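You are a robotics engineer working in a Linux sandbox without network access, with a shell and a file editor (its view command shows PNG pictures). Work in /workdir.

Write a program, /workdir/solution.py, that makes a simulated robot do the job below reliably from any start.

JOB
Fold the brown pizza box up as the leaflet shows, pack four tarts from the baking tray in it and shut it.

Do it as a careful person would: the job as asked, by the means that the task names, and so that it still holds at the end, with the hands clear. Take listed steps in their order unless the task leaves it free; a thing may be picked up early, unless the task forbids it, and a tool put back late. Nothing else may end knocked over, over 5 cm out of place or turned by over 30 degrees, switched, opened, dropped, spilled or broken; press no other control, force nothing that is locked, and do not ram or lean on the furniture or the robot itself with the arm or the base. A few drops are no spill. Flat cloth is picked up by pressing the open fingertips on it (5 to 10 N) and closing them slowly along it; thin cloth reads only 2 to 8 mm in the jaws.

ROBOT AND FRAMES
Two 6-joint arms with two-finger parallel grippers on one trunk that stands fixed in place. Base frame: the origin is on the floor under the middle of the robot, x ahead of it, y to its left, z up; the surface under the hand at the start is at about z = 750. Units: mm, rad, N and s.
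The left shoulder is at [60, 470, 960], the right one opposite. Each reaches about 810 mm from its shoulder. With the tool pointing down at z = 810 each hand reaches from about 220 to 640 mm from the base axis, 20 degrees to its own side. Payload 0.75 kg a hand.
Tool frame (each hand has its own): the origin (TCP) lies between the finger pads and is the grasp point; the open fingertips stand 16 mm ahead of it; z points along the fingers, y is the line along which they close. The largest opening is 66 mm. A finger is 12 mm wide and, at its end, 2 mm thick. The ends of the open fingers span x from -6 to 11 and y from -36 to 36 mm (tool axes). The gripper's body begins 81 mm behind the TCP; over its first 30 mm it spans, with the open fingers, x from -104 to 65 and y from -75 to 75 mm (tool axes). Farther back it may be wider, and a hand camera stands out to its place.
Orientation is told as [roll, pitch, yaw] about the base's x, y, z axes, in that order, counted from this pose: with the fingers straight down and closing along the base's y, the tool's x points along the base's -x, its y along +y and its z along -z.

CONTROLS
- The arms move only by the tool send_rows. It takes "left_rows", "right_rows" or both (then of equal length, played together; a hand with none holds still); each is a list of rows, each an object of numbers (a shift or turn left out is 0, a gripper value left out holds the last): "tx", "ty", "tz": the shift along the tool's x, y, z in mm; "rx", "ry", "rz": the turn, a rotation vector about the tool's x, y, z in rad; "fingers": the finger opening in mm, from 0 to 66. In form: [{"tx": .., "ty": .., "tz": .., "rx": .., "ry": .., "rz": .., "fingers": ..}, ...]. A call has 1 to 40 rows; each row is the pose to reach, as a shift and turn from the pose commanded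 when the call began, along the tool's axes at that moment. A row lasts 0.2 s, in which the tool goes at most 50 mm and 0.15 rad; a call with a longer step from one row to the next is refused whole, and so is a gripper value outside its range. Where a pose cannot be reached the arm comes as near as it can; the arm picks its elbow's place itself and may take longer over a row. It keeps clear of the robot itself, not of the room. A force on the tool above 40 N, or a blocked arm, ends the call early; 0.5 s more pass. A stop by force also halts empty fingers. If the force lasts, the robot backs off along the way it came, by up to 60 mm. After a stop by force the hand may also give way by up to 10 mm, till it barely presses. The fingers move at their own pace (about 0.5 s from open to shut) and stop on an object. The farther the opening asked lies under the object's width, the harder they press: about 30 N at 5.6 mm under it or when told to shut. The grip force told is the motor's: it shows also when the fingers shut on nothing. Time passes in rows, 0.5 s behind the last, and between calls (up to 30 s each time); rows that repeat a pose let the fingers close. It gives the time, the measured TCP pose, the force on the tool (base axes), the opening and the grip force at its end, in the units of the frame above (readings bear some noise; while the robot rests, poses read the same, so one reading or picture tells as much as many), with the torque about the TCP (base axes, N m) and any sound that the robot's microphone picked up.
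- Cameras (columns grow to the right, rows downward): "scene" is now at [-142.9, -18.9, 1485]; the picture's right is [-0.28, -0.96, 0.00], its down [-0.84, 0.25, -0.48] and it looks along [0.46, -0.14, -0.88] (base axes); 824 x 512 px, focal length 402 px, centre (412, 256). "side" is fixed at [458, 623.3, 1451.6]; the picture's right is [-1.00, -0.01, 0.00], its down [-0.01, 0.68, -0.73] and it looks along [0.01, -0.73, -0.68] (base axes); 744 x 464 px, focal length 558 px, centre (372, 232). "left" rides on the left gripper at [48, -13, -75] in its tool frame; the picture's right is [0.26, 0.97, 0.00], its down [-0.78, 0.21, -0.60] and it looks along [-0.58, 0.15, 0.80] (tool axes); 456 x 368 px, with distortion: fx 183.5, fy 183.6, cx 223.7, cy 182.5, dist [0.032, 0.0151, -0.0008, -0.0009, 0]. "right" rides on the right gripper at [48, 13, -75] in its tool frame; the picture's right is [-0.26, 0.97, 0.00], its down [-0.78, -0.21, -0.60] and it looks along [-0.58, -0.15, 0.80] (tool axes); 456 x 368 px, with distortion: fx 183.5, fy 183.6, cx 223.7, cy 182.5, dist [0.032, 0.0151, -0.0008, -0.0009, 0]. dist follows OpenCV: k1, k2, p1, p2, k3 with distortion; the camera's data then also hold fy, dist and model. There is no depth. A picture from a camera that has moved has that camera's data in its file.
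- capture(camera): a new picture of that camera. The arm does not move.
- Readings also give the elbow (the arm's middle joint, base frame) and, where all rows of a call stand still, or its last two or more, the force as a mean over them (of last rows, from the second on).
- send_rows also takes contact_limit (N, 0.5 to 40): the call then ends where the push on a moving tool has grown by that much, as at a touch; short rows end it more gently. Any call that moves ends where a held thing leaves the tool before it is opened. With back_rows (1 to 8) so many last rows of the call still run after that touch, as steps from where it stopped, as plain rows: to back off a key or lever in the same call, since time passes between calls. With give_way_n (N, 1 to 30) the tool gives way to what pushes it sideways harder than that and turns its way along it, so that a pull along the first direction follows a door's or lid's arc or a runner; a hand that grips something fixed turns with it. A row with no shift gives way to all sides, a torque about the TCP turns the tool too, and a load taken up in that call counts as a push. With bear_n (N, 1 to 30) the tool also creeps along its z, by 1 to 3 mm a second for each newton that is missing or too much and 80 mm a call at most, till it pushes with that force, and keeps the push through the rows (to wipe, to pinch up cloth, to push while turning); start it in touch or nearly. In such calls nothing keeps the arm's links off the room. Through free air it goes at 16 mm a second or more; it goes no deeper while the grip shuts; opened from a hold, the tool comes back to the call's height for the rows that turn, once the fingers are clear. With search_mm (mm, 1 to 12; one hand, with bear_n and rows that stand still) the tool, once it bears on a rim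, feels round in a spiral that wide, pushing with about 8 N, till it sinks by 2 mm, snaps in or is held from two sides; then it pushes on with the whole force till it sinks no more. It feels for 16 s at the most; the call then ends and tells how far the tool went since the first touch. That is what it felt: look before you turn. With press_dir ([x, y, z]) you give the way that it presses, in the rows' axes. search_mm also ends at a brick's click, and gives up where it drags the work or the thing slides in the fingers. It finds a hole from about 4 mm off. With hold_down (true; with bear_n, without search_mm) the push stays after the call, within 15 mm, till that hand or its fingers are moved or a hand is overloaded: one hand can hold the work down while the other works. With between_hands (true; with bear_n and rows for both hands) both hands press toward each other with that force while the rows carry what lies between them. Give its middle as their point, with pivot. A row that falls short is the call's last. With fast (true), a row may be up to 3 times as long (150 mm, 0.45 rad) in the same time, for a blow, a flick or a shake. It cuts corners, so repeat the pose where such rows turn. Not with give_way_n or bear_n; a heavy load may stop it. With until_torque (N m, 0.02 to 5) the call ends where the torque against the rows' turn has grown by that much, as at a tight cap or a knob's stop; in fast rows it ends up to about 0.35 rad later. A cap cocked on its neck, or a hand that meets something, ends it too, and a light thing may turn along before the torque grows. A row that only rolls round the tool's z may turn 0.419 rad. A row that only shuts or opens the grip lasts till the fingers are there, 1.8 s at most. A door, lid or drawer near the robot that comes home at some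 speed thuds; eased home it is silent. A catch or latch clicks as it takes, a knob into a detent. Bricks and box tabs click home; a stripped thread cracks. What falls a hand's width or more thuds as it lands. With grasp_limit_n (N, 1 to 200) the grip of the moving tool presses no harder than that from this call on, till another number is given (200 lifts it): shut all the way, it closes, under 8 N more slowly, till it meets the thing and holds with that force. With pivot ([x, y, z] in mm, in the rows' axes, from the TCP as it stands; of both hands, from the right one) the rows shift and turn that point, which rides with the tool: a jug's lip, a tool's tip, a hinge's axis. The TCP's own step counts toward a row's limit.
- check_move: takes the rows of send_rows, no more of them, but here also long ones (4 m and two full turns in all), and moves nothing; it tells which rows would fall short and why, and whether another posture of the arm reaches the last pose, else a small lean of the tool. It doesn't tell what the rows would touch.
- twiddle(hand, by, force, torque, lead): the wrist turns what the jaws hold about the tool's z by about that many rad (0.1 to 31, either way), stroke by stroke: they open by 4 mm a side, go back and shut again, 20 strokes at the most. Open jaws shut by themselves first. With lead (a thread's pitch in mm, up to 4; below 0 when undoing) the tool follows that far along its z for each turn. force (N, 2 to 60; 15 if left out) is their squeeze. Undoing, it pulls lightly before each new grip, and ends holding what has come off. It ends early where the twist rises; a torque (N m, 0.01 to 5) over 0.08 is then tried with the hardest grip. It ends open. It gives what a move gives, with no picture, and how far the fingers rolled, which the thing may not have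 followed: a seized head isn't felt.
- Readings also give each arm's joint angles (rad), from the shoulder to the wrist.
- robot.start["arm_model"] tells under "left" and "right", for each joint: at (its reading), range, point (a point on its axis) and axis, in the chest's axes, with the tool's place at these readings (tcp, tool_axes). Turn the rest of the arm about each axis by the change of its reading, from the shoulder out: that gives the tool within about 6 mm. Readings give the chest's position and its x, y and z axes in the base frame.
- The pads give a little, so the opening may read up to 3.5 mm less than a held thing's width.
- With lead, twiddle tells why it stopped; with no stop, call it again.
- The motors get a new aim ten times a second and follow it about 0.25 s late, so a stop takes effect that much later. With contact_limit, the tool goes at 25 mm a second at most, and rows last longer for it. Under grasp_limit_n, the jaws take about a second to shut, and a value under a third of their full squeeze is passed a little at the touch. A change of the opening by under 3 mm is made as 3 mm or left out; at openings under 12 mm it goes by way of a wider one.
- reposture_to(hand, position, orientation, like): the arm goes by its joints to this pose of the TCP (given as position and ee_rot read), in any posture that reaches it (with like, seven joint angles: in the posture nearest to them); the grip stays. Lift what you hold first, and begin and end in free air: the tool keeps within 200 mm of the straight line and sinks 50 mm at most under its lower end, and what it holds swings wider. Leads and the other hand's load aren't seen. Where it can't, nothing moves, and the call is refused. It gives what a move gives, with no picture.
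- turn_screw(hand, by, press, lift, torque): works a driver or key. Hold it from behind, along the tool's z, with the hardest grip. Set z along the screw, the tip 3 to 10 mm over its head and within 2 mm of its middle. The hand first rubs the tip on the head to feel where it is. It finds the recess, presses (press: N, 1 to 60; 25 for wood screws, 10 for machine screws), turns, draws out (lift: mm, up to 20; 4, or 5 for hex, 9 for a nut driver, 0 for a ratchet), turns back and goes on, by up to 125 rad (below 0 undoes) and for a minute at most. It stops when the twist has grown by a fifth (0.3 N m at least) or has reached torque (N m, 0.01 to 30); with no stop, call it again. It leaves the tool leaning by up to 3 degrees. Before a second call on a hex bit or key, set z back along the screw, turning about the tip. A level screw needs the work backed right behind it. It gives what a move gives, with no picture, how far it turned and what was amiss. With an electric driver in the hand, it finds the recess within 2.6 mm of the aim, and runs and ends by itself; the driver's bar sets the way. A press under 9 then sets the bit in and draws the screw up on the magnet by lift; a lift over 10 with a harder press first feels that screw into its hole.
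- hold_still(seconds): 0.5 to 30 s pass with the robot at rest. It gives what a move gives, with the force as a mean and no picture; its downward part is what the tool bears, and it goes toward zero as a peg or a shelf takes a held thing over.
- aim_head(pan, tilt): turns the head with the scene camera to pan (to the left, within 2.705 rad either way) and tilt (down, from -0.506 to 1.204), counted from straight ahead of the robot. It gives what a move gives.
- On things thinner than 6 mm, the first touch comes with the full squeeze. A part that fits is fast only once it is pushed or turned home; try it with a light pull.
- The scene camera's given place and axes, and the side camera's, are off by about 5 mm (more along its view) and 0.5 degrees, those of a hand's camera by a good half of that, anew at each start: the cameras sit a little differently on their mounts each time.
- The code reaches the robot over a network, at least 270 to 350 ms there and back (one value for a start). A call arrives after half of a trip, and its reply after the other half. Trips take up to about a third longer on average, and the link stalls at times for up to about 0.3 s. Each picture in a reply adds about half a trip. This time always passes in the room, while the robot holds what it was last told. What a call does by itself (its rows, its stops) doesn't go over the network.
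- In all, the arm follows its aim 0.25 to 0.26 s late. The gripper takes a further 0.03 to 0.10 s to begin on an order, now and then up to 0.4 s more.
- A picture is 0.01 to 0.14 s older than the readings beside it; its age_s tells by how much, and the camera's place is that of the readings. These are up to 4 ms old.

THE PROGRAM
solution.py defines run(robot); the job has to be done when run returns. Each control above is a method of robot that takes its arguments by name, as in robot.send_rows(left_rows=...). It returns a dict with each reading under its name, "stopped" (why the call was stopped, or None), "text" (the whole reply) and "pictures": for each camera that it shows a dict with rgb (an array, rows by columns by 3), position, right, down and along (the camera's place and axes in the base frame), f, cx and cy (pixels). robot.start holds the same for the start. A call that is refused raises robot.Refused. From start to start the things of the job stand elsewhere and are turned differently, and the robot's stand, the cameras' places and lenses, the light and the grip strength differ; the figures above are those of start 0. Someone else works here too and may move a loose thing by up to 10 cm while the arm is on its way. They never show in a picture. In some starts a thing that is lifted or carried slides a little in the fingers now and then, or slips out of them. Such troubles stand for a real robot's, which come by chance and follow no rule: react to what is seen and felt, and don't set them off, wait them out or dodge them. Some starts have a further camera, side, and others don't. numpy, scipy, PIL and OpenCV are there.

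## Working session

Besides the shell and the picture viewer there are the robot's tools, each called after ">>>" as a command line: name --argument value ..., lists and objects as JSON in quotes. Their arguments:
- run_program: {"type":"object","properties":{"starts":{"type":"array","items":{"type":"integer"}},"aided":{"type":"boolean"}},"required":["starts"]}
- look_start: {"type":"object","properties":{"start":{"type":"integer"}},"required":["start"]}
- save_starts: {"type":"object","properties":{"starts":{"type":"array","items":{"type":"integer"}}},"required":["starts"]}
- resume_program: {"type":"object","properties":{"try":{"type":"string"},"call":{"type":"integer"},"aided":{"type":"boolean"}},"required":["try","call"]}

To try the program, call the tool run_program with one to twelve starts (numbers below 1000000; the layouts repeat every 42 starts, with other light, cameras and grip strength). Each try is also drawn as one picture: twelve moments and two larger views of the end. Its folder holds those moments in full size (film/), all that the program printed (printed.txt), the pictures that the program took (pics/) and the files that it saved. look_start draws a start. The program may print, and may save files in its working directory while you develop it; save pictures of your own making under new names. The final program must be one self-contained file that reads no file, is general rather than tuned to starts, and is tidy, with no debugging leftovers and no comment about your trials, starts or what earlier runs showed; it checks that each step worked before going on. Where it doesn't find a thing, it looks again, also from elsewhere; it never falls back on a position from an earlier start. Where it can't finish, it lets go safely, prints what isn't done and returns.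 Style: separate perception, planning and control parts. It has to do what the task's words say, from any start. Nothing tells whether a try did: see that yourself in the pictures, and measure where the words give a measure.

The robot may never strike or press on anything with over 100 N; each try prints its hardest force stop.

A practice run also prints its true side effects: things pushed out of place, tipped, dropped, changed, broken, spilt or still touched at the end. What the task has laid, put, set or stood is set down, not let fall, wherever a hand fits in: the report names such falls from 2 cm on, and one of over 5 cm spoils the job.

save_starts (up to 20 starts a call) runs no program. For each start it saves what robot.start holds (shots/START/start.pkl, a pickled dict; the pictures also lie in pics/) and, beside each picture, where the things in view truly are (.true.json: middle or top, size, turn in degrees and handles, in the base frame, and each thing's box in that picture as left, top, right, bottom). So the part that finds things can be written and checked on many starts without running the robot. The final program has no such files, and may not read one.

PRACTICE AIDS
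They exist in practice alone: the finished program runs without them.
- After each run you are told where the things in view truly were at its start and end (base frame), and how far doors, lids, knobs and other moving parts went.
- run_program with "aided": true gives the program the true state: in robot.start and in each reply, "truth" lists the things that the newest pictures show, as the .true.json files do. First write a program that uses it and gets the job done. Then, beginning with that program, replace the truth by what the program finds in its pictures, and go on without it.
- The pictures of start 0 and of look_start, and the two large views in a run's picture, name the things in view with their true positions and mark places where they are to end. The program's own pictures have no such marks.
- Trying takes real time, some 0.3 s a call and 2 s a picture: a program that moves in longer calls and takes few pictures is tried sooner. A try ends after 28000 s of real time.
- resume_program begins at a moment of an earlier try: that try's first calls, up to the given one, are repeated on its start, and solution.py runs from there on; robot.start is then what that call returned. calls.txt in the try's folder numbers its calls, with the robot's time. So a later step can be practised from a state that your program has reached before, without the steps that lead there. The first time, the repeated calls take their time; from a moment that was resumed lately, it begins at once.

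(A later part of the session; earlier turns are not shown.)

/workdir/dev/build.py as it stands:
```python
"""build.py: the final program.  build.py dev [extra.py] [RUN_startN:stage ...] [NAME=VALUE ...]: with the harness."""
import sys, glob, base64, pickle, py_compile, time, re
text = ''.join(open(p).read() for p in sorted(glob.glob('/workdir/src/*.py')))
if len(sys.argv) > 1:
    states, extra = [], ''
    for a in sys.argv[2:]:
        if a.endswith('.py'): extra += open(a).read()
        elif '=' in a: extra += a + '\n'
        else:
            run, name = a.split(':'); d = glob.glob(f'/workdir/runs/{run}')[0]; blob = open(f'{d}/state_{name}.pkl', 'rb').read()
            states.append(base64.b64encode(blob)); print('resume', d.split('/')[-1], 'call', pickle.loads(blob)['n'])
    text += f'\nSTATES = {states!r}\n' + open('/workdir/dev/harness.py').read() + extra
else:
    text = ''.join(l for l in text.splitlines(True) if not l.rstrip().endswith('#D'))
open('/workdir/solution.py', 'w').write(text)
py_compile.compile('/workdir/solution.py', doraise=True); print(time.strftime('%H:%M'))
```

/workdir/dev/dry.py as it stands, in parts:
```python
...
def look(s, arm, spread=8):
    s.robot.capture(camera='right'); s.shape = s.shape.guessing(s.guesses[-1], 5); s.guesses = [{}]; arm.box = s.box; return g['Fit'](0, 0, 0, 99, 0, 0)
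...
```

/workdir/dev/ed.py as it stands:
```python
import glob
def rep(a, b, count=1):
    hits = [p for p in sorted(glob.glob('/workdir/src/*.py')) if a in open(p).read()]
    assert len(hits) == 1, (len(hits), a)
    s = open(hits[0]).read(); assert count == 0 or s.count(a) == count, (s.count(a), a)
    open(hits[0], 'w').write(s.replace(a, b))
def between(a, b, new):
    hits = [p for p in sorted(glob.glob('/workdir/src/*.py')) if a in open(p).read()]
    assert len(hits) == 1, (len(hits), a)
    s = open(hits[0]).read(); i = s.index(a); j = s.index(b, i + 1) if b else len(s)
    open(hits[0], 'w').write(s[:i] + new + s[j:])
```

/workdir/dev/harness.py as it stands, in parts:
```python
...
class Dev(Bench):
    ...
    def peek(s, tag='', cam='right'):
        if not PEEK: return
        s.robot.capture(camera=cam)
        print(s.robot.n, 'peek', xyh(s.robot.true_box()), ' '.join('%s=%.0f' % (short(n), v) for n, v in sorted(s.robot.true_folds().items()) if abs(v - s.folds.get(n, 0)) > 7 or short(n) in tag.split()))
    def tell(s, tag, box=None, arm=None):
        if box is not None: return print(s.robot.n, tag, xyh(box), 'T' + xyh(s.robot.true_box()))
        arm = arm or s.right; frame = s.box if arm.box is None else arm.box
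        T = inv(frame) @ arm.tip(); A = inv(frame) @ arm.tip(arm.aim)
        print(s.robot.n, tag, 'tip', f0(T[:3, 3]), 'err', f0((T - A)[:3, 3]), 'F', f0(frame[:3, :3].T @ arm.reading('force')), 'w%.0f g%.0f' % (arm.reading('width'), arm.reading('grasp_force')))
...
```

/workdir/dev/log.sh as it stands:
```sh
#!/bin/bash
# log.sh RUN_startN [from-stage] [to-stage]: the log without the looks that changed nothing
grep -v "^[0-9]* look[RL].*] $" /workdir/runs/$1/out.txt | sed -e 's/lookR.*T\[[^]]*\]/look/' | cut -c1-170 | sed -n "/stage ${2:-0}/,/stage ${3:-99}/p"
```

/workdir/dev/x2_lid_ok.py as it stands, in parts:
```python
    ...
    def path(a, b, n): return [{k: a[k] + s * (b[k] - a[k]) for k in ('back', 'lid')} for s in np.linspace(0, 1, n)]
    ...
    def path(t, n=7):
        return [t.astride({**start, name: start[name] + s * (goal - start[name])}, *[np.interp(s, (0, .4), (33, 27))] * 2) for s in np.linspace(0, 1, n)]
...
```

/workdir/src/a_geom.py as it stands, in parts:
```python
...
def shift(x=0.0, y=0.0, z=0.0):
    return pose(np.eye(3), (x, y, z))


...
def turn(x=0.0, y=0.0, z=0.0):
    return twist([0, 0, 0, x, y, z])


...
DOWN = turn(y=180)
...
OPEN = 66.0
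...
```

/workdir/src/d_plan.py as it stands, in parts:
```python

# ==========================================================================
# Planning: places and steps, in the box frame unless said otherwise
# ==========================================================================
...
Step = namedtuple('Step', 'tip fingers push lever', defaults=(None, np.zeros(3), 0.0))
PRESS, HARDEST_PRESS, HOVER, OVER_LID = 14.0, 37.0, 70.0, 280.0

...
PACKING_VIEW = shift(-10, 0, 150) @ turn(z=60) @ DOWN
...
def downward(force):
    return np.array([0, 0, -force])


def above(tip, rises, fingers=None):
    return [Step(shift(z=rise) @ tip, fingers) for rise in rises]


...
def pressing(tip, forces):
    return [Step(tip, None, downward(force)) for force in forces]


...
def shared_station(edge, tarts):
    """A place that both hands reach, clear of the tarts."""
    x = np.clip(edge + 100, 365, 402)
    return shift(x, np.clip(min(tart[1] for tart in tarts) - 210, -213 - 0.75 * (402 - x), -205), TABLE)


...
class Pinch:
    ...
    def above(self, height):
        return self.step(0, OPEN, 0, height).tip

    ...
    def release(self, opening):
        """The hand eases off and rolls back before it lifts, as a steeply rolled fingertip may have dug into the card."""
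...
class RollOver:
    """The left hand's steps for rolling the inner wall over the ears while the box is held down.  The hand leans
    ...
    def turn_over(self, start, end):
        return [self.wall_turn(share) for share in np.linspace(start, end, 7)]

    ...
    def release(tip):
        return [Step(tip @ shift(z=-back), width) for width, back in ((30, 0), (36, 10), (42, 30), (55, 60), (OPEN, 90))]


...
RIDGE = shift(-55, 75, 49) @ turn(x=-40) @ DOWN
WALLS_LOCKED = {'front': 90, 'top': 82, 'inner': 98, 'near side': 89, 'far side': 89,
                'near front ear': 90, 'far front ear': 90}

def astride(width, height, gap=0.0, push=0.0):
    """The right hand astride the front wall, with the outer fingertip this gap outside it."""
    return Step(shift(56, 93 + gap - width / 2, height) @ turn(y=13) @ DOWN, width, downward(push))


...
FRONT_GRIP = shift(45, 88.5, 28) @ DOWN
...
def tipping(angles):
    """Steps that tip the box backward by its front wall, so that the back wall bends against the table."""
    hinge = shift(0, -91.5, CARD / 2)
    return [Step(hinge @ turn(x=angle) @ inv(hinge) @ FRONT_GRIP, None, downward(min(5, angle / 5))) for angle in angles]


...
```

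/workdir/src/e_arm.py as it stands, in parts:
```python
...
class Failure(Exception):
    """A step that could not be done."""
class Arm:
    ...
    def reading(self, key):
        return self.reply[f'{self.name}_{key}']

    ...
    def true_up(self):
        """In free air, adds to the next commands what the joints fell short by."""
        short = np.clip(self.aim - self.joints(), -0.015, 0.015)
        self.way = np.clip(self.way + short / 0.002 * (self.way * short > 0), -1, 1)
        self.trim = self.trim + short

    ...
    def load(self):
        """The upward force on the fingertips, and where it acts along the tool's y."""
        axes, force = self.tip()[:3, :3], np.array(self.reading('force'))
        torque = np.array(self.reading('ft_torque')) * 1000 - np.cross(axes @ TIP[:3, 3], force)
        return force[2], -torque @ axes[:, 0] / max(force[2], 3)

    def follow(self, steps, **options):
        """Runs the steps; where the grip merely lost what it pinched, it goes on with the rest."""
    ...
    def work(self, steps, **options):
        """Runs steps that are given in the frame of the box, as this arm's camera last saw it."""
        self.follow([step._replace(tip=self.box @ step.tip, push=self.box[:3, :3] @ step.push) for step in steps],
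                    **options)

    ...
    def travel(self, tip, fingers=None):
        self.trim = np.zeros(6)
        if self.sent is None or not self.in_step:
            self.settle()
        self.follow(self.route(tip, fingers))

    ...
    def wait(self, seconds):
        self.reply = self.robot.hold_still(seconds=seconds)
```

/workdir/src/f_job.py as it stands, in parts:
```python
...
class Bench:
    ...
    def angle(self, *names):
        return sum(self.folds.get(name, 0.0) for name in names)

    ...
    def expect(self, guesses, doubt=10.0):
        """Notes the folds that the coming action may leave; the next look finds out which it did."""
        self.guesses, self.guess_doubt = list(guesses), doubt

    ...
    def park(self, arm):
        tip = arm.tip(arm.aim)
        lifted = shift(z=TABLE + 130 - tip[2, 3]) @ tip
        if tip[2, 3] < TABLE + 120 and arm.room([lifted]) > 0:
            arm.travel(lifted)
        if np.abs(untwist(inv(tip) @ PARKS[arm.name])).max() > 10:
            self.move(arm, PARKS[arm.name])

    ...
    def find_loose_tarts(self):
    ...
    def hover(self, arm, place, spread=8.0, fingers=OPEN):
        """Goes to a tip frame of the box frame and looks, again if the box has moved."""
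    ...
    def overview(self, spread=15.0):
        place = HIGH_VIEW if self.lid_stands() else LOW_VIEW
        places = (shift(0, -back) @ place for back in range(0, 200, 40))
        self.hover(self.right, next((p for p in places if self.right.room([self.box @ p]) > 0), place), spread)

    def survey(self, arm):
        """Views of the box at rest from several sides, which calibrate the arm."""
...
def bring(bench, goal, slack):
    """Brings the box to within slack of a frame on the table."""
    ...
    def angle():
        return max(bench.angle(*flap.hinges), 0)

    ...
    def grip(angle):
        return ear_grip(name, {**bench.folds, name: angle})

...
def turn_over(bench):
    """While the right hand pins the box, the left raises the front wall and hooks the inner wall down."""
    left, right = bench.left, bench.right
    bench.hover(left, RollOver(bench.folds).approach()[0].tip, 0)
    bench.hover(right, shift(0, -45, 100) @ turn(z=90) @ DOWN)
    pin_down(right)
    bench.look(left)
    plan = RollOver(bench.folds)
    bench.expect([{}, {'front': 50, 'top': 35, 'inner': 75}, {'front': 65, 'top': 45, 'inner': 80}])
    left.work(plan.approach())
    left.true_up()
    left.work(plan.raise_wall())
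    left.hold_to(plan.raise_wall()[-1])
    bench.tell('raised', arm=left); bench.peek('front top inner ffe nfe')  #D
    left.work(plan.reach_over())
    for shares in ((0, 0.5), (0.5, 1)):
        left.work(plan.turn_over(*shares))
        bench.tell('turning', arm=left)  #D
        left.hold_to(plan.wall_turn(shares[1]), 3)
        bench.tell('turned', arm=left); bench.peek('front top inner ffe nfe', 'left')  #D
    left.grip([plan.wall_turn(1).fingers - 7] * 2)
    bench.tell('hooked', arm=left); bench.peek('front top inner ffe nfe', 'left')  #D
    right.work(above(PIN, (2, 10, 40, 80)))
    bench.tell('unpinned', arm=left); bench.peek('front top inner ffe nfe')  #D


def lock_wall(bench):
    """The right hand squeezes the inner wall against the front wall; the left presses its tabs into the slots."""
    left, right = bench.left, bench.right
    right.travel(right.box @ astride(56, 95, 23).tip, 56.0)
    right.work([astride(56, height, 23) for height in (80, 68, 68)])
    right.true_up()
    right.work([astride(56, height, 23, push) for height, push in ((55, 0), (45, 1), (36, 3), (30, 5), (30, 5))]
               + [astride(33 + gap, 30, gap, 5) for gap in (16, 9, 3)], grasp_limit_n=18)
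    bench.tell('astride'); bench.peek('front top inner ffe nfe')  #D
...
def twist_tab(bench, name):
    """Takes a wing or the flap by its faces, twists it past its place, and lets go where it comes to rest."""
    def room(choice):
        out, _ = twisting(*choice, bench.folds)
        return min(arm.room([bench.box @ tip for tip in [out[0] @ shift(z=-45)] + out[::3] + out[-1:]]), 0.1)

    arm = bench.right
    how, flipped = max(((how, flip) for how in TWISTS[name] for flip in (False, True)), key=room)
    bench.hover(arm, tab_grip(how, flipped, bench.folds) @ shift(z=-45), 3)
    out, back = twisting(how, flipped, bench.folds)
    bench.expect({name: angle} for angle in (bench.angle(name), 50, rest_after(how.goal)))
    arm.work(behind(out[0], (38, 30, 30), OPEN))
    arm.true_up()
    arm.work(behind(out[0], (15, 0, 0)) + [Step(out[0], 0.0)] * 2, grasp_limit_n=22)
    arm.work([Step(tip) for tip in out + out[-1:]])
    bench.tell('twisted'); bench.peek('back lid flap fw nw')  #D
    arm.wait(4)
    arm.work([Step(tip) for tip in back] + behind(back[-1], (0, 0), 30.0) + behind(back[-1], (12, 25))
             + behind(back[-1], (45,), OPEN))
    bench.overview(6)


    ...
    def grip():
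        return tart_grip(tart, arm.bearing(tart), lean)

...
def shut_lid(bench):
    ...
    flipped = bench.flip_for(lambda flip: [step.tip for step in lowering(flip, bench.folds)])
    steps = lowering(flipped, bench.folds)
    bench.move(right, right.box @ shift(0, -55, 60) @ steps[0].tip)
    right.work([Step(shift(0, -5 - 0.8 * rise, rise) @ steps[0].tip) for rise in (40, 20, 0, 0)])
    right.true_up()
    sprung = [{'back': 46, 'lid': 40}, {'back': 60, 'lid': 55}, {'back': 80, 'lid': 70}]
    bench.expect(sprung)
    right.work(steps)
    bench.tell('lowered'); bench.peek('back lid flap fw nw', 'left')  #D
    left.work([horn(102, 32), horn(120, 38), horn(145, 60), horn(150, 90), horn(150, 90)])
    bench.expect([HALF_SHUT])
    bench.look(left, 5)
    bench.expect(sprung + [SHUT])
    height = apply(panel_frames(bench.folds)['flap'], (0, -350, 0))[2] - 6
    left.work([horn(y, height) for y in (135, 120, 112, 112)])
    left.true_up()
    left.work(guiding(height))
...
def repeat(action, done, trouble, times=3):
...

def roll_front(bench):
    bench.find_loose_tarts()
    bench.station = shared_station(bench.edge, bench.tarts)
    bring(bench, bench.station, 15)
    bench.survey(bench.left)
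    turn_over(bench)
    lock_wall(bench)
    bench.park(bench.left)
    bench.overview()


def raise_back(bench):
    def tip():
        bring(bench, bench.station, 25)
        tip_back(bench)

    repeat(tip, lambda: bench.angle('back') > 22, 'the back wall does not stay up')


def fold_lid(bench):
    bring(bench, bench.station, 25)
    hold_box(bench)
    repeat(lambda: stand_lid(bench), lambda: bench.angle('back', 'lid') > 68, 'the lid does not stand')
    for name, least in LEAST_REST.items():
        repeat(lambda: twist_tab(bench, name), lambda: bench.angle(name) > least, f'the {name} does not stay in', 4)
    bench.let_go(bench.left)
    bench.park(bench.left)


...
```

>>> resume_program --try "065_start6" --call 618 --aided true

```text
start 6: the program ran to its end; ended at 1383 s after 42 calls; force stops 1, the hardest at 40 N; side effects: none; picture: runs/066_start6/film.png
truly, at the start (base frame, mm): brown pizza box middle [366.0, -313.0, 751.0], turned 168.0 degrees; tart middle [309.0, 50.0, 764.0], turned -118.0 degrees; brown pizza box inside top [366.0, -314.0, 753.0], turned 168.0 degrees; tart middle [396.0, -31.0, 764.0], turned 92.0 degrees; tart middle [393.0, 53.0, 764.0], turned 142.0 degrees; tart middle [312.0, -34.0, 764.0], turned -168.0 degrees; baking tray middle [352.0, 10.0, 754.0], turned 92.0 degrees; brown pizza box right side middle [258.0, -290.0, 751.0], turned to 0.0 degrees (shut 90.0, open 0.0); brown pizza box front wall middle [389.0, -199.0, 751.0], turned to -0.0 degrees (shut 90.0, open 0.0); brown pizza box right front ear middle [281.0, -175.0, 751.0], turned to -0.0 degrees (shut 90.0, open 0.0); brown pizza box wall top middle [395.0, -172.0, 751.0], turned to -0.0 degrees (shut 90.0, open 0.0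); brown pizza box inner wall middle [400.0, -146.0, 751.0], turned to 0.0 degrees (shut 90.0, open 0.0); brown pizza box back wall middle [343.0, -426.0, 751.0], turned to -0.0 degrees (shut 90.0, open 0.0); brown pizza box right back ear middle [235.0, -403.0, 751.0], turned to 0.0 degrees (shut 90.0, open 0.0); brown pizza box left side middle [474.0, -335.0, 751.0], turned to 0.0 degrees (shut 90.0, open 0.0); brown pizza box left front ear middle [498.0, -220.0, 751.0], turned to -0.0 degrees (shut 90.0, open 0.0)
truly, at the end (base frame, mm): brown pizza box middle [371.0, -238.0, 751.0], turned 177.0 degrees; tart middle [309.0, 50.0, 764.0], turned -118.0 degrees; brown pizza box inside top [371.0, -239.0, 753.0], turned 177.0 degrees; tart middle [396.0, -31.0, 764.0], turned 92.0 degrees; tart middle [393.0, 53.0, 764.0], turned 142.0 degrees; tart middle [312.0, -34.0, 764.0], turned -168.0 degrees; brown pizza box inner wall middle [376.0, -141.0, 800.0], turned to 79.6 degrees (shut 90.0, open 0.0); brown pizza box left front ear middle [434.0, -151.0, 777.0], turned to 85.5 degrees (shut 90.0, open 0.0); brown pizza box wall top middle [378.0, -118.0, 794.0], turned to 38.6 degrees (shut 90.0, open 0.0); brown pizza box front wall middle [377.0, -132.0, 771.0], turned to 53.6 degrees (shut 90.0, open 0.0); brown pizza box left side middle [458.0, -243.0, 776.0], turned to 87.3 degrees (shut 90.0, open 0.0); brown pizza box right front ear middle [318.0, -144.0, 777.0], turned to 85.5 degrees (shut 90.0, open 0.0); brown pizza box right side middle [283.0, -232.0, 776.0], turned to 87.3 degrees (shut 90.0, open 0.0); brown pizza box left back ear middle [426.0, -332.0, 777.0], turned to 83.1 degrees (shut 90.0, open 0.0); baking tray middle [352.0, 10.0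, 754.0], turned 92.0 degrees; brown pizza box back wall middle [364.0, -349.0, 765.0], turned to 33.3 degrees (shut 90.0, open 0.0)
truly, parts that move: brown pizza box right side turns from 90 (shut) to 0 (open) degrees: 0 at the start, 0 to 143.5 on the way, 87.3 at the end; brown pizza box front wall turns from 90 (shut) to 0 (open) degrees: -0 at the start, -0.2 to 90.6 on the way, 53.6 at the end; brown pizza box right front ear turns from 90 (shut) to 0 (open) degrees: -0 at the start, -20.5 to 136.4 on the way, 85.5 at the end; brown pizza box wall top turns from 90 (shut) to 0 (open) degrees: -0 at the start, -0.1 to 81.3 on the way, 38.6 at the end; brown pizza box inner wall turns from 90 (shut) to 0 (open) degrees: 0 at the start, 0 to 154.9 on the way, 79.6 at the end; brown pizza box back wall turns from 90 (shut) to 0 (open) degrees: -0 at the start, -1.8 to 89.2 on the way, 33.3 at the end; brown pizza box right back ear turns from 90 (shut) to 0 (open) degrees: 0 at the start, -20.5 to 142.4 on the way, 83.3 at the end; brown pizza box left side turns from 90 (shut) to 0 (open) degrees: 0 at the start, 0 to 140 on the way, 87.3 at the end
```

>>> resume_program --try "065_start0" --call 442 --aided true

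```text
start 0: the program ran to its end; ended at 1192 s after 74 calls; force stops 0; side effects: none; picture: runs/067_start0/film.png
truly, at the start (base frame, mm): brown pizza box middle [438.0, -149.0, 751.0], turned 156.0 degrees; tart middle [501.0, 224.0, 764.0], turned 87.0 degrees; brown pizza box inside top [438.0, -150.0, 753.0], turned 156.0 degrees; tart middle [564.0, 124.0, 764.0], turned 37.0 degrees; tart middle [583.0, 206.0, 764.0], turned 137.0 degrees; tart middle [482.0, 143.0, 764.0], turned -13.0 degrees; baking tray middle [532.0, 174.0, 754.0], turned -13.0 degrees; brown pizza box right front ear middle [385.0, 3.0, 751.0], turned to -0.0 degrees (shut 90.0, open 0.0); brown pizza box right side middle [337.0, -104.0, 751.0], turned to 0.0 degrees (shut 90.0, open 0.0); red towel middle [416.0, 440.0, 771.0], its own corners [[446.0, 491.0, 751.0], [460.0, 377.0, 751.0], [414.0, 402.0, 787.0], [389.0, 546.0, 751.0]], 27% lying open; brown pizza box right back ear middle [291.0, -209.0, 751.0], turned to 0.0 degrees (shut 90.0, open 0.0); brown pizza box inner wall middle [508.0, 7.0, 751.0], turned to 0.0 degrees (shut 90.0, open 0.0); brown pizza box wall top middle [497.0, -18.0, 751.0], turned to -0.0 degrees (shut 90.0, open 0.0); brown pizza box front wall middle [486.0, -43.0, 751.0], turned to -0.0 degrees (shut 90.0, open 0.0); brown pizza box back wall middle [391.0, -255.0, 751.0], turned to -0.0 degrees (shut 90.0, open 0.0); brown pizza box right lid wing middle [253.0, -317.0, 751.0], turned to 0.0 degrees (shut 90.0, open 0.0)
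truly, at the end (base frame, mm): brown pizza box middle [368.0, -192.0, 752.0], turned 180.0 degrees; tart middle [501.0, 224.0, 764.0], turned 87.0 degrees; brown pizza box inside top [368.0, -194.0, 753.0], turned 180.0 degrees; tart middle [564.0, 124.0, 764.0], turned 37.0 degrees; tart middle [583.0, 206.0, 764.0], turned 137.0 degrees; tart middle [482.0, 143.0, 764.0], turned -13.0 degrees; brown pizza box right back ear middle [308.0, -283.0, 776.0], turned to 83.9 degrees (shut 90.0, open 0.0); brown pizza box left back ear middle [428.0, -285.0, 776.0], turned to 80.6 degrees (shut 90.0, open 0.0); brown pizza box back wall middle [368.0, -308.0, 752.0], turned to -0.1 degrees (shut 90.0, open 0.0); brown pizza box right side middle [281.0, -192.0, 776.0], turned to 89.1 degrees (shut 90.0, open 0.0); brown pizza box lid middle [367.0, -418.0, 751.0], turned to 0.1 degrees (shut 90.0, open 0.0); brown pizza box left side middle [455.0, -193.0, 776.0], turned to 89.1 degrees (shut 90.0, open 0.0); brown pizza box right lid wing middle [266.0, -421.0, 752.0], turned to 0.1 degrees (shut 90.0, open 0.0); brown pizza box left lid wing middle [468.0, -422.0, 752.0], turned to 0.2 degrees (shut 90.0, open 0.0); brown pizza box wall top middle [369.0, -104.0, 800.0], turned to 85.8 degrees (shut 90.0, open 0.0); brown pizza box inner wall middle [369.0, -107.0, 776.0], turned to 93.3 degrees (shut 90.0, open 0.0)
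truly, parts that move: brown pizza box right front ear turns from 90 (shut) to 0 (open) degrees: -0 at the start, -10.2 to 142.1 on the way, 89.6 at the end; brown pizza box right side turns from 90 (shut) to 0 (open) degrees: 0 at the start, 0 to 139.4 on the way, 89.1 at the end; brown pizza box right back ear turns from 90 (shut) to 0 (open) degrees: 0 at the start, -10.2 to 146.5 on the way, 83.9 at the end; brown pizza box inner wall turns from 90 (shut) to 0 (open) degrees: 0 at the start, -0.1 to 154.7 on the way, 93.3 at the end; brown pizza box wall top turns from 90 (shut) to 0 (open) degrees: -0 at the start, -0.1 to 87.7 on the way, 85.8 at the end; brown pizza box front wall turns from 90 (shut) to 0 (open) degrees: -0 at the start, -0.3 to 90.6 on the way, 89.4 at the end; brown pizza box back wall turns from 90 (shut) to 0 (open) degrees: -0 at the start, -2.4 to 0.9 on the way, -0.1 at the end; brown pizza box right lid wing turns from 90 (shut) to 0 (open) degrees: 0 at the start, 0 to 0.2 on the way, 0.1 at the end
```

```bash
cd /workdir; cut -c1-150 runs/066_start6/out.txt | awk '!/peek/ || !(last ~ /peek/) {print} {last=$0}'; dev/log.sh 067_start0 | tail -42
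```

```text
620 lookR 77/9 s0 [376 -239 -3] z0 T[373 -237 -3] 
621 gripped tip [44 86 26] err [-1 -2 -2] F [-3 -2 2] w9 g21
622 peek [373 -240 -3] front=90 inner=102 top=79
624 at 15 tip [46 73 68] err [1 -2 -5] F [4 3 -1] w9 g21
625 peek [373 -245 -3] front=90 inner=102 top=79
627 at 30 tip [44 48 107] err [-1 -3 -7] F [4 2 -0] w9 g22
628 peek [372 -260 -2] back=15 front=90 inner=102 top=79
630 at 50 tip [45 0 149] err [0 -4 -7] F [3 1 -0] w10 g18
631 peek [371 -288 -3] back=28 front=90 inner=102 top=79
633 at 75 tip [45 -73 178] err [0 -2 -4] F [1 -1 3] w10 g17
634 peek [370 -323 -3] back=64 front=90 inner=102 top=78
636 at 96 tip [46 -140 182] err [1 -3 4] F [-6 -1 16] w10 g18
637 peek [368 -356 -3] back=89 front=90 inner=103 top=77
640 at 75 tip [45 -72 176] err [-0 -2 -6] F [3 -1 1] w10 g18
641 peek [369 -322 -3] back=67 front=90 inner=104 top=76
643 at 50 tip [40 1 147] err [-5 -3 -9] F [-0 0 -1] w9 g16
644 peek [366 -281 -2] back=46 front=90 inner=106 top=74
646 at 30 tip [40 48 109] err [-5 -3 -5] F [-4 -1 2] w9 g16
647 peek [368 -256 -3] back=34 front=90 inner=108 top=72
649 at 15 tip [41 73 70] err [-4 -2 -3] F [-3 -2 1] w8 g16
650 peek [369 -243 -3] back=33 front=90 inner=109 top=71
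652 at 0 tip [42 88 27] err [-3 -1 -1] F [-3 -4 1] w8 g16
653 peek [371 -238 -3] back=33 front=90 inner=110 top=70
655 opened tip [43 88 28] err [-2 -1 -0] F [0 1 0] w39 g0
656 peek [371 -238 -3] back=33 front=87 inner=99 top=49
658 lifted tip [44 88 86] err [-1 -1 -2] F [0 -1 -2] w66 g0
659 peek [371 -238 -3] back=33 front=54 inner=80 top=39
real 51 s
```

```bash
cd /workdir && dev/log.sh 067_start0 4 | tail -45
```

```text
== stage 4 rolling the front wall over call 442 t1066
446 look top=31(10) inner=73(92)
450 look ns=86(83)
452 lookL 231/11 s1 [375 -199 2] z-0 T[366 -199 0] top=30(10) inner=74(92)
454 lookL 252/10 s4 [365 -199 -1] z1 T[366 -199 0] top=30(10) inner=74(92)
456 lookL 190/13 s2 [365 -199 -1] z1 T[366 -199 0] top=29(10) inner=75(92)
458 lookL 222/17 s2 [368 -198 0] z1 T[366 -199 0] top=28(10) inner=75(92)
460 look top=28(10) inner=76(92)
465 lookL 192/16 s2 [369 -199 0] z-0 T[366 -199 0] top=28(10) inner=76(92)
470 raised tip [-58 65 54] err [0 -1 -0] F [2 1 1] w66 g0
471 peek [366 -199 0] ffe=89 front=88 inner=84 nfe=89 top=8
473 turning tip [-62 76 36] err [-4 -2 5] F [1 -3 11] w38 g3
477 turned tip [-62 79 26] err [-4 1 -5] F [-3 -1 6] w38 g2
478 peek [366 -199 1] ffe=90 front=89 inner=114 nfe=90 top=20
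479 turning tip [-61 81 21] err [-3 0 -3] F [-0 -5 10] w33 g4
483 turned tip [-61 82 18] err [-3 2 -6] F [-4 -1 2] w32 g3
484 peek [366 -199 1] ffe=90 fs=87 front=90 inner=126 nfe=90 top=26
485 hooked tip [-60 81 20] err [-2 1 -4] F [-1 -6 3] w26 g3
486 peek [366 -199 0] ffe=90 fs=87 front=90 inner=126 nfe=90 top=26
487 unpinned tip [-60 81 20] err [-2 1 -4] F [-1 -6 3] w26 g3
488 peek [382 -191 1] ffe=90 fs=87 front=90 inner=127 nfe=90 top=25
491 astride tip [54 80 23] err [-2 2 -7] F [6 4 -0] w36 g0
492 peek [377 -193 -1] ffe=90 fs=87 front=90 inner=127 nfe=90 top=26
493 squeezed tip [54 86 22] err [-2 -2 -6] F [-1 -2 0] w16 g16
494 peek [375 -195 -3] ffe=90 fs=88 front=90 inner=126 nfe=90 top=39
496 pinched tip [49 92 22] err [-7 4 -6] F [-0 0 4] w10 g7
497 peek [374 -194 0] ffe=90 fs=88 front=90 inner=122 nfe=90 top=53
503 ridge 6 tip [-57 75 50] err [-2 -0 1] F [1 -2 6] w0 g24
504 ridge 11 tip [-57 75 49] err [-2 0 0] F [3 -6 12] w0 g24
505 ridge 16 tip [-57 76 49] err [-2 0 0] F [3 -6 20] w0 g23
506 ridge 21 tip [-57 76 48] err [-2 1 -1] F [5 -7 28] w0 g23
   TEXT 507 heard: click, click
507 ridge 25 tip [-57 77 47] err [-2 2 -2] F [4 -8 35] w0 g23
508 peek [373 -194 0] front=90 inner=100 top=81
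510 peek [371 -194 -1] front=90 inner=94 top=87
== DONE call 515 t1190
516 peek [368 -192 0] back=-0 lid=0
real 105 s
```

```bash
cd /workdir && cat > dev/x6.py <<'E'
def tip_back(bench):
    arm = bench.right; N = 'front top inner back'
    def show(tag): bench.tell(tag); bench.peek(N)
    bench.hover(arm, shift(z=60) @ FRONT_GRIP)
    arm.work(above(FRONT_GRIP, (40, 15, 0, 0), 40.0) + [Step(FRONT_GRIP, 0.0)] * 2, grasp_limit_n=18)
    bench.expect({'back': angle, 'lid': -4} for angle in (0, 25, 35, 45))
    show('gripped')
    way = (0, 50, 96, 50, 0)
    for a, b in zip(way, way[1:]):
        arm.work(tipping(np.linspace(a, b, 10)[1:])); show('at %d' % b)
        if b == 96: arm.wait(4)
    arm.work([Step(FRONT_GRIP, 40.0)] * 2 + above(FRONT_GRIP, (25, 60), OPEN)); show('lifted')
    bench.overview()
E
python3 - <<'E'
import sys; sys.path.insert(0,'/workdir/dev')
from ed import *
rep("bench.peek('back lid flap fw nw')","bench.peek('back lid flap fw nw top')")
rep("bench.peek('back lid flap fw nw', 'left')","bench.peek('back lid flap fw nw top', 'left')",0)
E
python3 dev/build.py dev dev/x6.py 065_start0:4 MAX_TROUBLES=2
```

```text
resume 065_start0 call 442
02:38
```

>>> resume_program --try "065_start0" --call 442 --aided true

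```text
start 0: the program ran to its end; ended at 1313 s after 150 calls; force stops 1, the hardest at 43 N; side effects: tart box front is still touched; tart box inner is still touched; picture: runs/068_start0/film.png
truly, at the start (base frame, mm): brown pizza box middle [438.0, -149.0, 751.0], turned 156.0 degrees; tart middle [501.0, 224.0, 764.0], turned 87.0 degrees; brown pizza box inside top [438.0, -150.0, 753.0], turned 156.0 degrees; tart middle [564.0, 124.0, 764.0], turned 37.0 degrees; tart middle [583.0, 206.0, 764.0], turned 137.0 degrees; tart middle [482.0, 143.0, 764.0], turned -13.0 degrees; baking tray middle [532.0, 174.0, 754.0], turned -13.0 degrees; brown pizza box right front ear middle [385.0, 3.0, 751.0], turned to -0.0 degrees (shut 90.0, open 0.0); brown pizza box right side middle [337.0, -104.0, 751.0], turned to 0.0 degrees (shut 90.0, open 0.0); red towel middle [416.0, 440.0, 771.0], its own corners [[446.0, 491.0, 751.0], [460.0, 377.0, 751.0], [414.0, 402.0, 787.0], [389.0, 546.0, 751.0]], 27% lying open; brown pizza box right back ear middle [291.0, -209.0, 751.0], turned to 0.0 degrees (shut 90.0, open 0.0); brown pizza box inner wall middle [508.0, 7.0, 751.0], turned to 0.0 degrees (shut 90.0, open 0.0); brown pizza box wall top middle [497.0, -18.0, 751.0], turned to -0.0 degrees (shut 90.0, open 0.0); brown pizza box front wall middle [486.0, -43.0, 751.0], turned to -0.0 degrees (shut 90.0, open 0.0); brown pizza box back wall middle [391.0, -255.0, 751.0], turned to -0.0 degrees (shut 90.0, open 0.0); brown pizza box right lid wing middle [253.0, -317.0, 751.0], turned to 0.0 degrees (shut 90.0, open 0.0)
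truly, at the end (base frame, mm): brown pizza box middle [356.0, -199.0, 752.0], turned 178.0 degrees; tart middle [501.0, 224.0, 764.0], turned 87.0 degrees; brown pizza box inside top [356.0, -201.0, 753.0], turned 178.0 degrees; tart middle [564.0, 124.0, 764.0], turned 37.0 degrees; tart middle [583.0, 206.0, 764.0], turned 137.0 degrees; tart middle [482.0, 143.0, 764.0], turned -13.0 degrees; brown pizza box left front ear middle [418.0, -113.0, 776.0], turned to 89.6 degrees (shut 90.0, open 0.0); brown pizza box right front ear middle [302.0, -108.0, 776.0], turned to 89.6 degrees (shut 90.0, open 0.0); brown pizza box wall top middle [360.0, -110.0, 800.0], turned to 76.2 degrees (shut 90.0, open 0.0); brown pizza box inner wall middle [360.0, -114.0, 777.0], turned to 104.1 degrees (shut 90.0, open 0.0); brown pizza box front wall middle [360.0, -107.0, 776.0], turned to 89.7 degrees (shut 90.0, open 0.0); brown pizza box left side middle [443.0, -202.0, 776.0], turned to 88.7 degrees (shut 90.0, open 0.0); brown pizza box right side middle [269.0, -195.0, 776.0], turned to 88.7 degrees (shut 90.0, open 0.0); brown pizza box right back ear middle [293.0, -288.0, 777.0], turned to 83.7 degrees (shut 90.0, open 0.0); brown pizza box left back ear middle [413.0, -294.0, 777.0], turned to 80.5 degrees (shut 90.0, open 0.0); brown pizza box back wall middle [352.0, -315.0, 752.0], turned to -0.4 degrees (shut 90.0, open 0.0)
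truly, parts that move: brown pizza box right front ear turns from 90 (shut) to 0 (open) degrees: -0 at the start, -0 to 90 on the way, 89.6 at the end; brown pizza box right side turns from 90 (shut) to 0 (open) degrees: 0 at the start, 0 to 88.8 on the way, 88.7 at the end; brown pizza box right back ear turns from 90 (shut) to 0 (open) degrees: 0 at the start, 0 to 84 on the way, 83.7 at the end; brown pizza box inner wall turns from 90 (shut) to 0 (open) degrees: 0 at the start, 0 to 124.7 on the way, 104.1 at the end; brown pizza box wall top turns from 90 (shut) to 0 (open) degrees: -0 at the start, -0 to 80.2 on the way, 76.2 at the end; brown pizza box front wall turns from 90 (shut) to 0 (open) degrees: -0 at the start, -0 to 90.6 on the way, 89.7 at the end; brown pizza box back wall turns from 90 (shut) to 0 (open) degrees: -0 at the start, -3.3 to 0.5 on the way, -0.4 at the end; brown pizza box right lid wing turns from 90 (shut) to 0 (open) degrees: 0 at the start, 0 to 0.2 on the way, 0.1 at the end
```

```bash
cd /workdir; dev/log.sh 068_start0 4 | sed -n '/heard/,$p' | grep -v "tart right\|gripped tip\|packed"
```

```text
   TEXT 517 heard: click, click
518 peek [362 -198 -2] front=90 inner=100 top=80
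520 TROUBLE the inner wall's tabs did not click home lock_wall:1601 < roll_front:1859
521 peek [362 -198 -2] inner=101 top=78
527 scan 0.83 [369 -209 -3] T[362 -198 -2]
529 look top=60(78) inner=103(101) ns=93(89)
533 lookL 227/7 s1 [365 -196 -1] z1 T[362 -198 -2] top=61(78)
535 lookL 230/6 s2 [366 -197 -1] z-0 T[362 -198 -2] top=61(78)
537 lookL 202/7 s1 [364 -197 -1] z0 T[362 -198 -2] top=61(78)
539 lookL 232/14 s1 [366 -197 -2] z-0 T[362 -198 -2] top=60(78)
541 look top=62(78) inner=110(101)
545 lookL 199/35 s4 [366 -197 -1] z-2 T[362 -198 -2] top=61(78) inner=110(101)
547 raised tip [-59 65 54] err [-1 -1 0] F [2 -4 -1] w66 g0
548 peek [362 -198 -2] ffe=90 front=90 inner=101 nfe=90 top=78
   STOP 549 stopped in row 4 (left hand): the held thing left the tool; the comman [-0.4, -0.7, -0.4]
553 turning tip [-62 81 19] err [-4 -2 -1] F [-1 -1 3] w25 g3
557 turned tip [-61 83 19] err [-3 -1 -2] F [-1 -5 6] w26 g4
558 peek [362 -197 -2] ffe=90 front=90 inner=103 nfe=90 top=76
559 turning tip [-55 90 16] err [3 10 -8] F [-2 2 3] w32 g0
563 turned tip [-60 80 21] err [-2 -1 -3] F [1 -0 -1] w32 g1
564 peek [361 -197 0] ffe=90 front=90 inner=103 nfe=90 top=76
565 hooked tip [-64 78 21] err [-6 -2 -3] F [1 -0 0] w26 g2
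566 peek [361 -199 1] ffe=90 front=90 inner=103 nfe=90 top=76
567 unpinned tip [-64 78 21] err [-6 -2 -3] F [1 -0 0] w26 g2
568 peek [359 -201 -1] ffe=90 front=90 inner=103 nfe=90 top=76
571 astride tip [57 76 26] err [1 -2 -4] F [4 3 -2] w36 g0
572 peek [357 -202 -1] ffe=90 front=90 inner=103 nfe=90 top=76
573 squeezed tip [58 85 29] err [2 -3 1] F [-4 -5 0] w9 g20
574 peek [357 -202 -1] ffe=90 front=90 inner=105 nfe=90 top=75
576 pinched tip [58 86 28] err [2 -2 0] F [1 -1 4] w9 g19
577 peek [357 -200 -1] ffe=90 front=90 inner=105 nfe=90 top=75
578 lookL 237/15 s1 [363 -200 -1] z0 T[357 -200 -1] top=60(75) inner=120(105)
583 ridge 6 tip [-57 76 48] err [-2 1 -1] F [-1 2 9] w0 g24
584 ridge 11 tip [-57 76 48] err [-2 1 -1] F [1 -1 14] w0 g24
585 ridge 16 tip [-57 76 48] err [-2 1 -1] F [1 -3 21] w0 g24
586 ridge 21 tip [-57 77 48] err [-2 2 -1] F [2 -2 28] w0 g23
587 ridge 25 tip [-57 77 48] err [-2 2 -1] F [1 -2 35] w0 g23
   STOP 588 stopped in row 3 (left hand): the force on the tool passed its limit a [-0.7, 0.8, 0.3]
589 TROUBLE the left arm was stopped in row 3 (left hand): the force on the tool passed its limit at 43 N (the readings are from after the stop); the commanded po lock_wa
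590 peek [356 -199 -2] inner=104 top=76
GAVE UP
real 206 s
```

```bash
cd /workdir && dev/log.sh 068_start0 4 | sed -n '/raised/,/heard/p' | head -42
```

```text
466 raised tip [-57 65 54] err [1 -1 -0] F [-3 8 -0] w66 g0
467 peek [366 -199 0] ffe=94 front=86 inner=86 nfe=89 top=9
469 turning tip [-57 74 39] err [1 -5 8] F [2 -1 10] w38 g3
471 turned tip [-57 77 32] err [1 -2 1] F [4 -8 9] w39 g7
472 peek [366 -201 0] ffe=89 front=89 inner=108 nfe=89 top=14
473 turning tip [-57 78 27] err [1 -2 3] F [6 -12 13] w34 g8
474 turned tip [-57 81 23] err [1 1 -0] F [4 -10 14] w34 g8
475 peek [366 -200 0] ffe=90 front=89 inner=116 nfe=90 top=30
476 hooked tip [-58 82 22] err [-0 2 -2] F [3 -7 14] w28 g8
477 peek [366 -199 0] ffe=90 fs=86 front=90 inner=120 nfe=90 top=36
478 unpinned tip [-58 82 22] err [-0 2 -2] F [3 -7 14] w28 g8
479 peek [363 -190 -1] ffe=90 fs=87 front=90 inner=124 nfe=90 top=35
   STOP 482 stopped in row 4 (left hand): the held thing left the tool; the comman [0.6, 0.7, 0.1]
   REFUSED left [-4 9 -17]
   REFUSED right [-6 -0 -18]
485 astride tip [45 79 10] err [-11 1 -20] F [5 5 -3] w36 g0
486 peek [358 -192 -4] ffe=90 fs=87 front=90 inner=125 nfe=90 top=35
   STOP 487 stopped in row 6 (left hand): the held thing left the tool; the comman [1.3, 2.2, 0.0]
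490 squeezed tip [43 93 13] err [-13 5 -15] F [-0 3 -2] w9 g17
491 peek [358 -192 -3] ffe=90 fs=88 front=91 inner=121 nfe=90 top=58
493 pinched tip [46 88 13] err [-10 0 -15] F [2 3 0] w8 g16
494 peek [364 -198 -1] ffe=90 fs=88 front=90 inner=120 nfe=90 top=59
500 ridge 6 tip [-57 75 50] err [-2 -0 1] F [-2 1 8] w0 g23
501 ridge 11 tip [-57 75 50] err [-2 -0 1] F [1 -2 13] w0 g23
502 ridge 16 tip [-57 75 50] err [-2 -0 1] F [-0 -1 21] w0 g23
503 ridge 21 tip [-57 75 50] err [-2 0 1] F [-0 -1 28] w0 g24
504 ridge 25 tip [-57 76 49] err [-2 1 0] F [1 -1 34] w0 g23
505 ridge 26 tip [-57 76 49] err [-2 1 0] F [1 -1 38] w0 g23
506 ridge 26 tip [-57 76 49] err [-2 1 -0] F [0 -1 37] w0 g23
507 ridge 26 tip [-57 76 49] err [-2 1 -0] F [1 -1 37] w0 g23
508 ridge 27 tip [-57 76 49] err [-2 1 -0] F [1 -5 38] w0 g24
509 ridge 27 tip [-57 76 49] err [-2 1 -0] F [2 -4 38] w0 g23
510 ridge 27 tip [-57 76 49] err [-2 1 -0] F [1 -4 37] w0 g23
511 ridge 27 tip [-57 77 48] err [-2 2 -1] F [2 -4 38] w0 g23
512 ridge 27 tip [-57 77 48] err [-2 2 -1] F [1 -4 37] w0 g23
513 ridge 27 tip [-58 77 48] err [-3 2 -1] F [2 -3 36] w0 g23
514 ridge 27 tip [-58 77 48] err [-3 2 -1] F [1 -2 36] w0 g23
515 ridge 27 tip [-58 77 48] err [-3 2 -1] F [2 -6 37] w0 g23
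516 peek [362 -199 -2] front=90 inner=105 top=75
   TEXT 517 heard: click, click
547 raised tip [-59 65 54] err [-1 -1 0] F [2 -4 -1] w66 g0
548 peek [362 -198 -2] ffe=90 front=90 inner=101 nfe=90 top=78
```

```bash
cd /workdir && python3 - <<'E'
import sys; sys.path.insert(0,'dev')
from ed import *
between('''def lock_wall(bench):''','''# ==========================================================================
# Control: folding the lid''','''def squeeze_wall(bench):
    """The right hand takes over from the left and holds the inner wall lightly against the front wall."""
    left, right = bench.left, bench.right
    right.travel(right.box @ astride(56, 95, 23).tip, 56.0)
    right.work([astride(56, height, 23) for height in (80, 68, 68)])
    right.true_up()
    right.work([astride(56, height, 23) for height in (55, 45, 36, 29, 25, 25)]
               + [astride(33 + gap, 25, gap) for gap in (16, 9, 3)], grasp_limit_n=18)
    bench.tell('astride'); bench.peek('front top inner ffe nfe')  #D
    right.work([astride(width, 25, gap) for width, gap in ((30, 1), (25, 0), (20, 0), (15, 0), (11, 0))]
               + [astride(10, 25)._replace(fingers=0.0)] * 2)
    bench.tell('squeezed'); bench.peek('front top inner ffe nfe')  #D
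    left.follow(RollOver.release(left.tip(left.aim)))
    right.grip([14.0] * 2)
    right.grip([0.0] * 3, grasp_limit_n=6)
    bench.tell('pinched'); bench.peek('front top inner ffe nfe')  #D
    if right.reading('width') > 14:
        raise Failure('the inner wall does not lie against the front wall')


def lock_wall(bench):
    """The left hand presses on the wall's ridge till the tabs click into their slots, and then till they are home."""
    left, right = bench.left, bench.right
    bench.expect([WALL_LOCKED | {'top': 58, 'inner': 122}], 2)
    bench.look(left)
    bench.expect([WALL_SPRUNG, WALL_LOCKED], 3)
    left.travel(left.box @ shift(z=35) @ RIDGE, 0.0)
    left.work(above(RIDGE, (20, 12, 10, 10)))
    left.true_up()
    left.work(above(RIDGE, (5, 2)))
    right.work(pressing(astride(10, 25).tip, (4, 8, 11, 11)))
    left.clicked, force = False, 6.0
    for _ in range(30):
        left.work(pressing(RIDGE, [force] * 4))
        bench.tell('ridge %d' % force, arm=left)  #D
        if left.clicked:
            break
        force += np.clip(0.5 * (HARDEST_PRESS - left.load()[0]), 0, 5)
    bench.tell('right'); bench.peek('front top inner')  #D
    right.work([astride(24, 25)] * 3)
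    left.wait(12)
    bench.peek('front top inner')  #D
    left.work(pressing(RIDGE, (10, 0)) + above(RIDGE, (10, 30, 60, 90)))
    right.work([astride(40, height, 15) for height in (35, 55, 80, 105)])


''')
rep('HARDEST_PRESS, HOVER, OVER_LID = 14.0, 37.0,','HARDEST_PRESS, HOVER, OVER_LID = 14.0, 35.0,')
between('''WALLS_LOCKED = {''','''def astride(''','''WALL_LOCKED = {'front': 90, 'top': 84, 'inner': 96, 'near side': 89, 'far side': 89,
               'near front ear': 90, 'far front ear': 90}
WALL_SPRUNG = {'front': 53, 'top': 33, 'inner': 83}


''')
rep('''def astride(width, height, gap=0.0, push=0.0):''','''def astride(width, height, gap=0.0):''')
rep('''@ turn(y=13) @ DOWN, width, downward(push))''','''@ turn(y=13) @ DOWN, width)''')
rep('''bench.expect([{}, {'front': 50, 'top': 35, 'inner': 75}, {'front': 65, 'top': 45, 'inner': 80}])''','''bench.expect([{}, WALL_SPRUNG], 6)''')
between('''def roll_front(bench):''','''def fold_lid(bench):''','''def roll_front(bench):
    def roll():
        bring(bench, bench.station, 15)
        bench.survey(bench.left)
        turn_over(bench)
        squeeze_wall(bench)
        lock_wall(bench)
        bench.park(bench.left)
        bench.overview()

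    if bench.station is None:
        bench.find_loose_tarts()
        bench.station = shared_station(bench.edge, bench.tarts)
    repeat(roll, lambda: bench.angle('front') > 80, 'the front wall does not stay locked')


def raise_back(bench):
    def tip():
        bring(bench, bench.station, 25)
        tip_back(bench)

    repeat(tip, lambda: bench.angle('back') > 22, 'the back wall does not stay up')
    bench.expect([WALL_SPRUNG, WALL_LOCKED], 3)
    bench.hover(bench.right, PACKING_VIEW)
    roll_front(bench)


''')
E
python3 dev/build.py dev dev/x6.py 065_start0:4 MAX_TROUBLES=2; cat dev/dry.py | head -60
```

```text
resume 065_start0 call 442
02:46
"""Dry run of solution.py (dev build) against a kinematic stand-in to catch slips of the pen and poses out of reach."""
import pickle, sys, numpy as np, json, glob, os
g = {'DRY': 1}; exec(open('/workdir/solution.py').read(), g); shift, turn, apply, inv = (g[k] for k in ('shift', 'turn', 'apply', 'inv'))
S = sys.argv[1]; st = pickle.load(open('/workdir/shots/%s/start.pkl' % S, 'rb'))
truth = [t for f in glob.glob('/workdir/shots/%s/pics/*.true.json' % S) for t in json.load(open(f))['things']]
loose = [np.array([*p, 774.0]) for p in np.unique([t['centre'][:2] for t in truth if t['name'] == 'tart'], axis=0)]
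rng = np.random.default_rng(int(S)); least = {}
class Fake:
    class Refused(Exception): pass
    def __init__(s):
        s.start = dict(st, truth=truth); s.t = 0; s.r = dict(s.start)
        s.K = {h: g['Chain'](st['arm_model'][h], np.array(st['chest position'])) for h in ('left', 'right')}
        s.q = {h: s.K[h].zero.copy() for h in s.K}; s.cmd = {h: s.K[h].tool for h in s.K}; s.w = {h: 66. for h in s.K}; s.tart = False
        if g.get('STATES'):
            for h, d in pickle.loads(g['base64'].b64decode(g['STATES'][0]))['arms'].items():
                s.K[h].__dict__.update(d['chain']); s.q[h] = d['aim']; s.cmd[h] = d['sent'] if d['sent'] is not None else s.K[h].tool
    def reply(s):
        r = dict(s.r, stopped=None, text='click', time=s.t)
        for h in s.K:
            T = s.cmd[h]; r[h + '_position'] = T[:3, 3]; r[h + '_ee_rot'] = g['Rotation'].from_matrix((T @ g['DOWN'])[:3, :3]).as_euler('xyz')
            r[h + '_joint angles'] = np.insert(s.q[h], 2, 0); r[h + '_width'] = max(s.w[h], 50 * s.tart)
        return r
    def go(s, h, T):
        s.cmd[h] = T; s.q[h], miss = s.K[h].solve(T, s.q[h]); lo, hi = s.K[h].limits.T
        if miss > 1 or (s.q[h] < lo).any() or (s.q[h] > hi).any() or s.q[h][2] < 0.35 or abs(s.q[h][4]) < 0.1:
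            where = ' '.join(f.name for f in g['traceback'].extract_stack() if f.filename == '<string>' and f.name not in ('run', 'exp', 'carry_out', 'call', 'send', 'follow', 'work', 'repeat', '<lambda>'))
            if where not in least: print(S, '!! edge', h, np.round(s.q[h], 2), '%.0f' % miss, where)
            least[where] = 1
    def reposture_to(s, hand, position, orientation):
        s.go(hand, g['pose'](g['Rotation'].from_euler('xyz', orientation).as_matrix() @ g['DOWN'][:3, :3], position)); s.t += 1.5; return s.reply()
    def send_rows(s, **k):
        if 'grasp_limit_n' in k: s.tart = k['grasp_limit_n'] < 6
        for h in s.K:
            rows = k.get(h + '_rows'); A = s.cmd[h]; L = A
            for row in rows or []:
                T = A @ g['twist']([row['tx'], row['ty'], row['tz'], *np.degrees([row['rx'], row['ry'], row['rz']])])
                d = g['untwist'](g['inv'](L) @ T); assert np.linalg.norm(d[:3]) <= 50 and np.linalg.norm(d[3:]) <= 8.59, d
                assert 0 <= row.get('fingers', 0) <= 66, row
                s.go(h, T); L = T; s.w[h] = row.get('fingers', s.w[h]); s.t += .2
        s.t += .9; return s.reply()
    def capture(s, camera): s.t += .4; return {'pictures': {camera: s.start['pictures'][camera]}, 'text': ''}
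    def hold_still(s, seconds): s.t += seconds; return s.reply()
    def aim_head(s, **k): return s.reply()
def look(s, arm, spread=8):
    s.robot.capture(camera='right'); s.shape = s.shape.guessing(s.guesses[-1], 5); s.guesses = [{}]; arm.box = s.box; return g['Fit'](0, 0, 0, 99, 0, 0)
B = g['Bench']; B.look = look
B.note_tarts = lambda s, view: setattr(s, 'tarts', list(loose))
g['find_tarts'] = lambda v, c: loose + inside
g['fit_tart'] = lambda v, c, m: m
inside = []
_put, _pick = g['put'], g['pick']
def pick(bench, arm, tart, lean):
    _pick(bench, arm, tart, lean); loose[:] = [t for t in loose if np.linalg.norm(t - tart) > 9]; arm.bench = bench
def put(arm, way):
    _put(arm, way); t = (way[-1] @ shift(z=-14))[:3, 3]; (inside if arm.name == 'right' else loose).append(t); del arm.bench
    if len(sys.argv) > 2: print('put', arm.name, t.round())
g['put'], g['pick'] = put, pick
_p = g['print']
g['print'] = lambda *a: _p(S, *a) if len(sys.argv) > 2 or any(k in str(x) for x in a for k in ('Traceback', 'FAIL', 'TROUBLE')) else None
g['Arm'].correct_push = lambda *a: False
```

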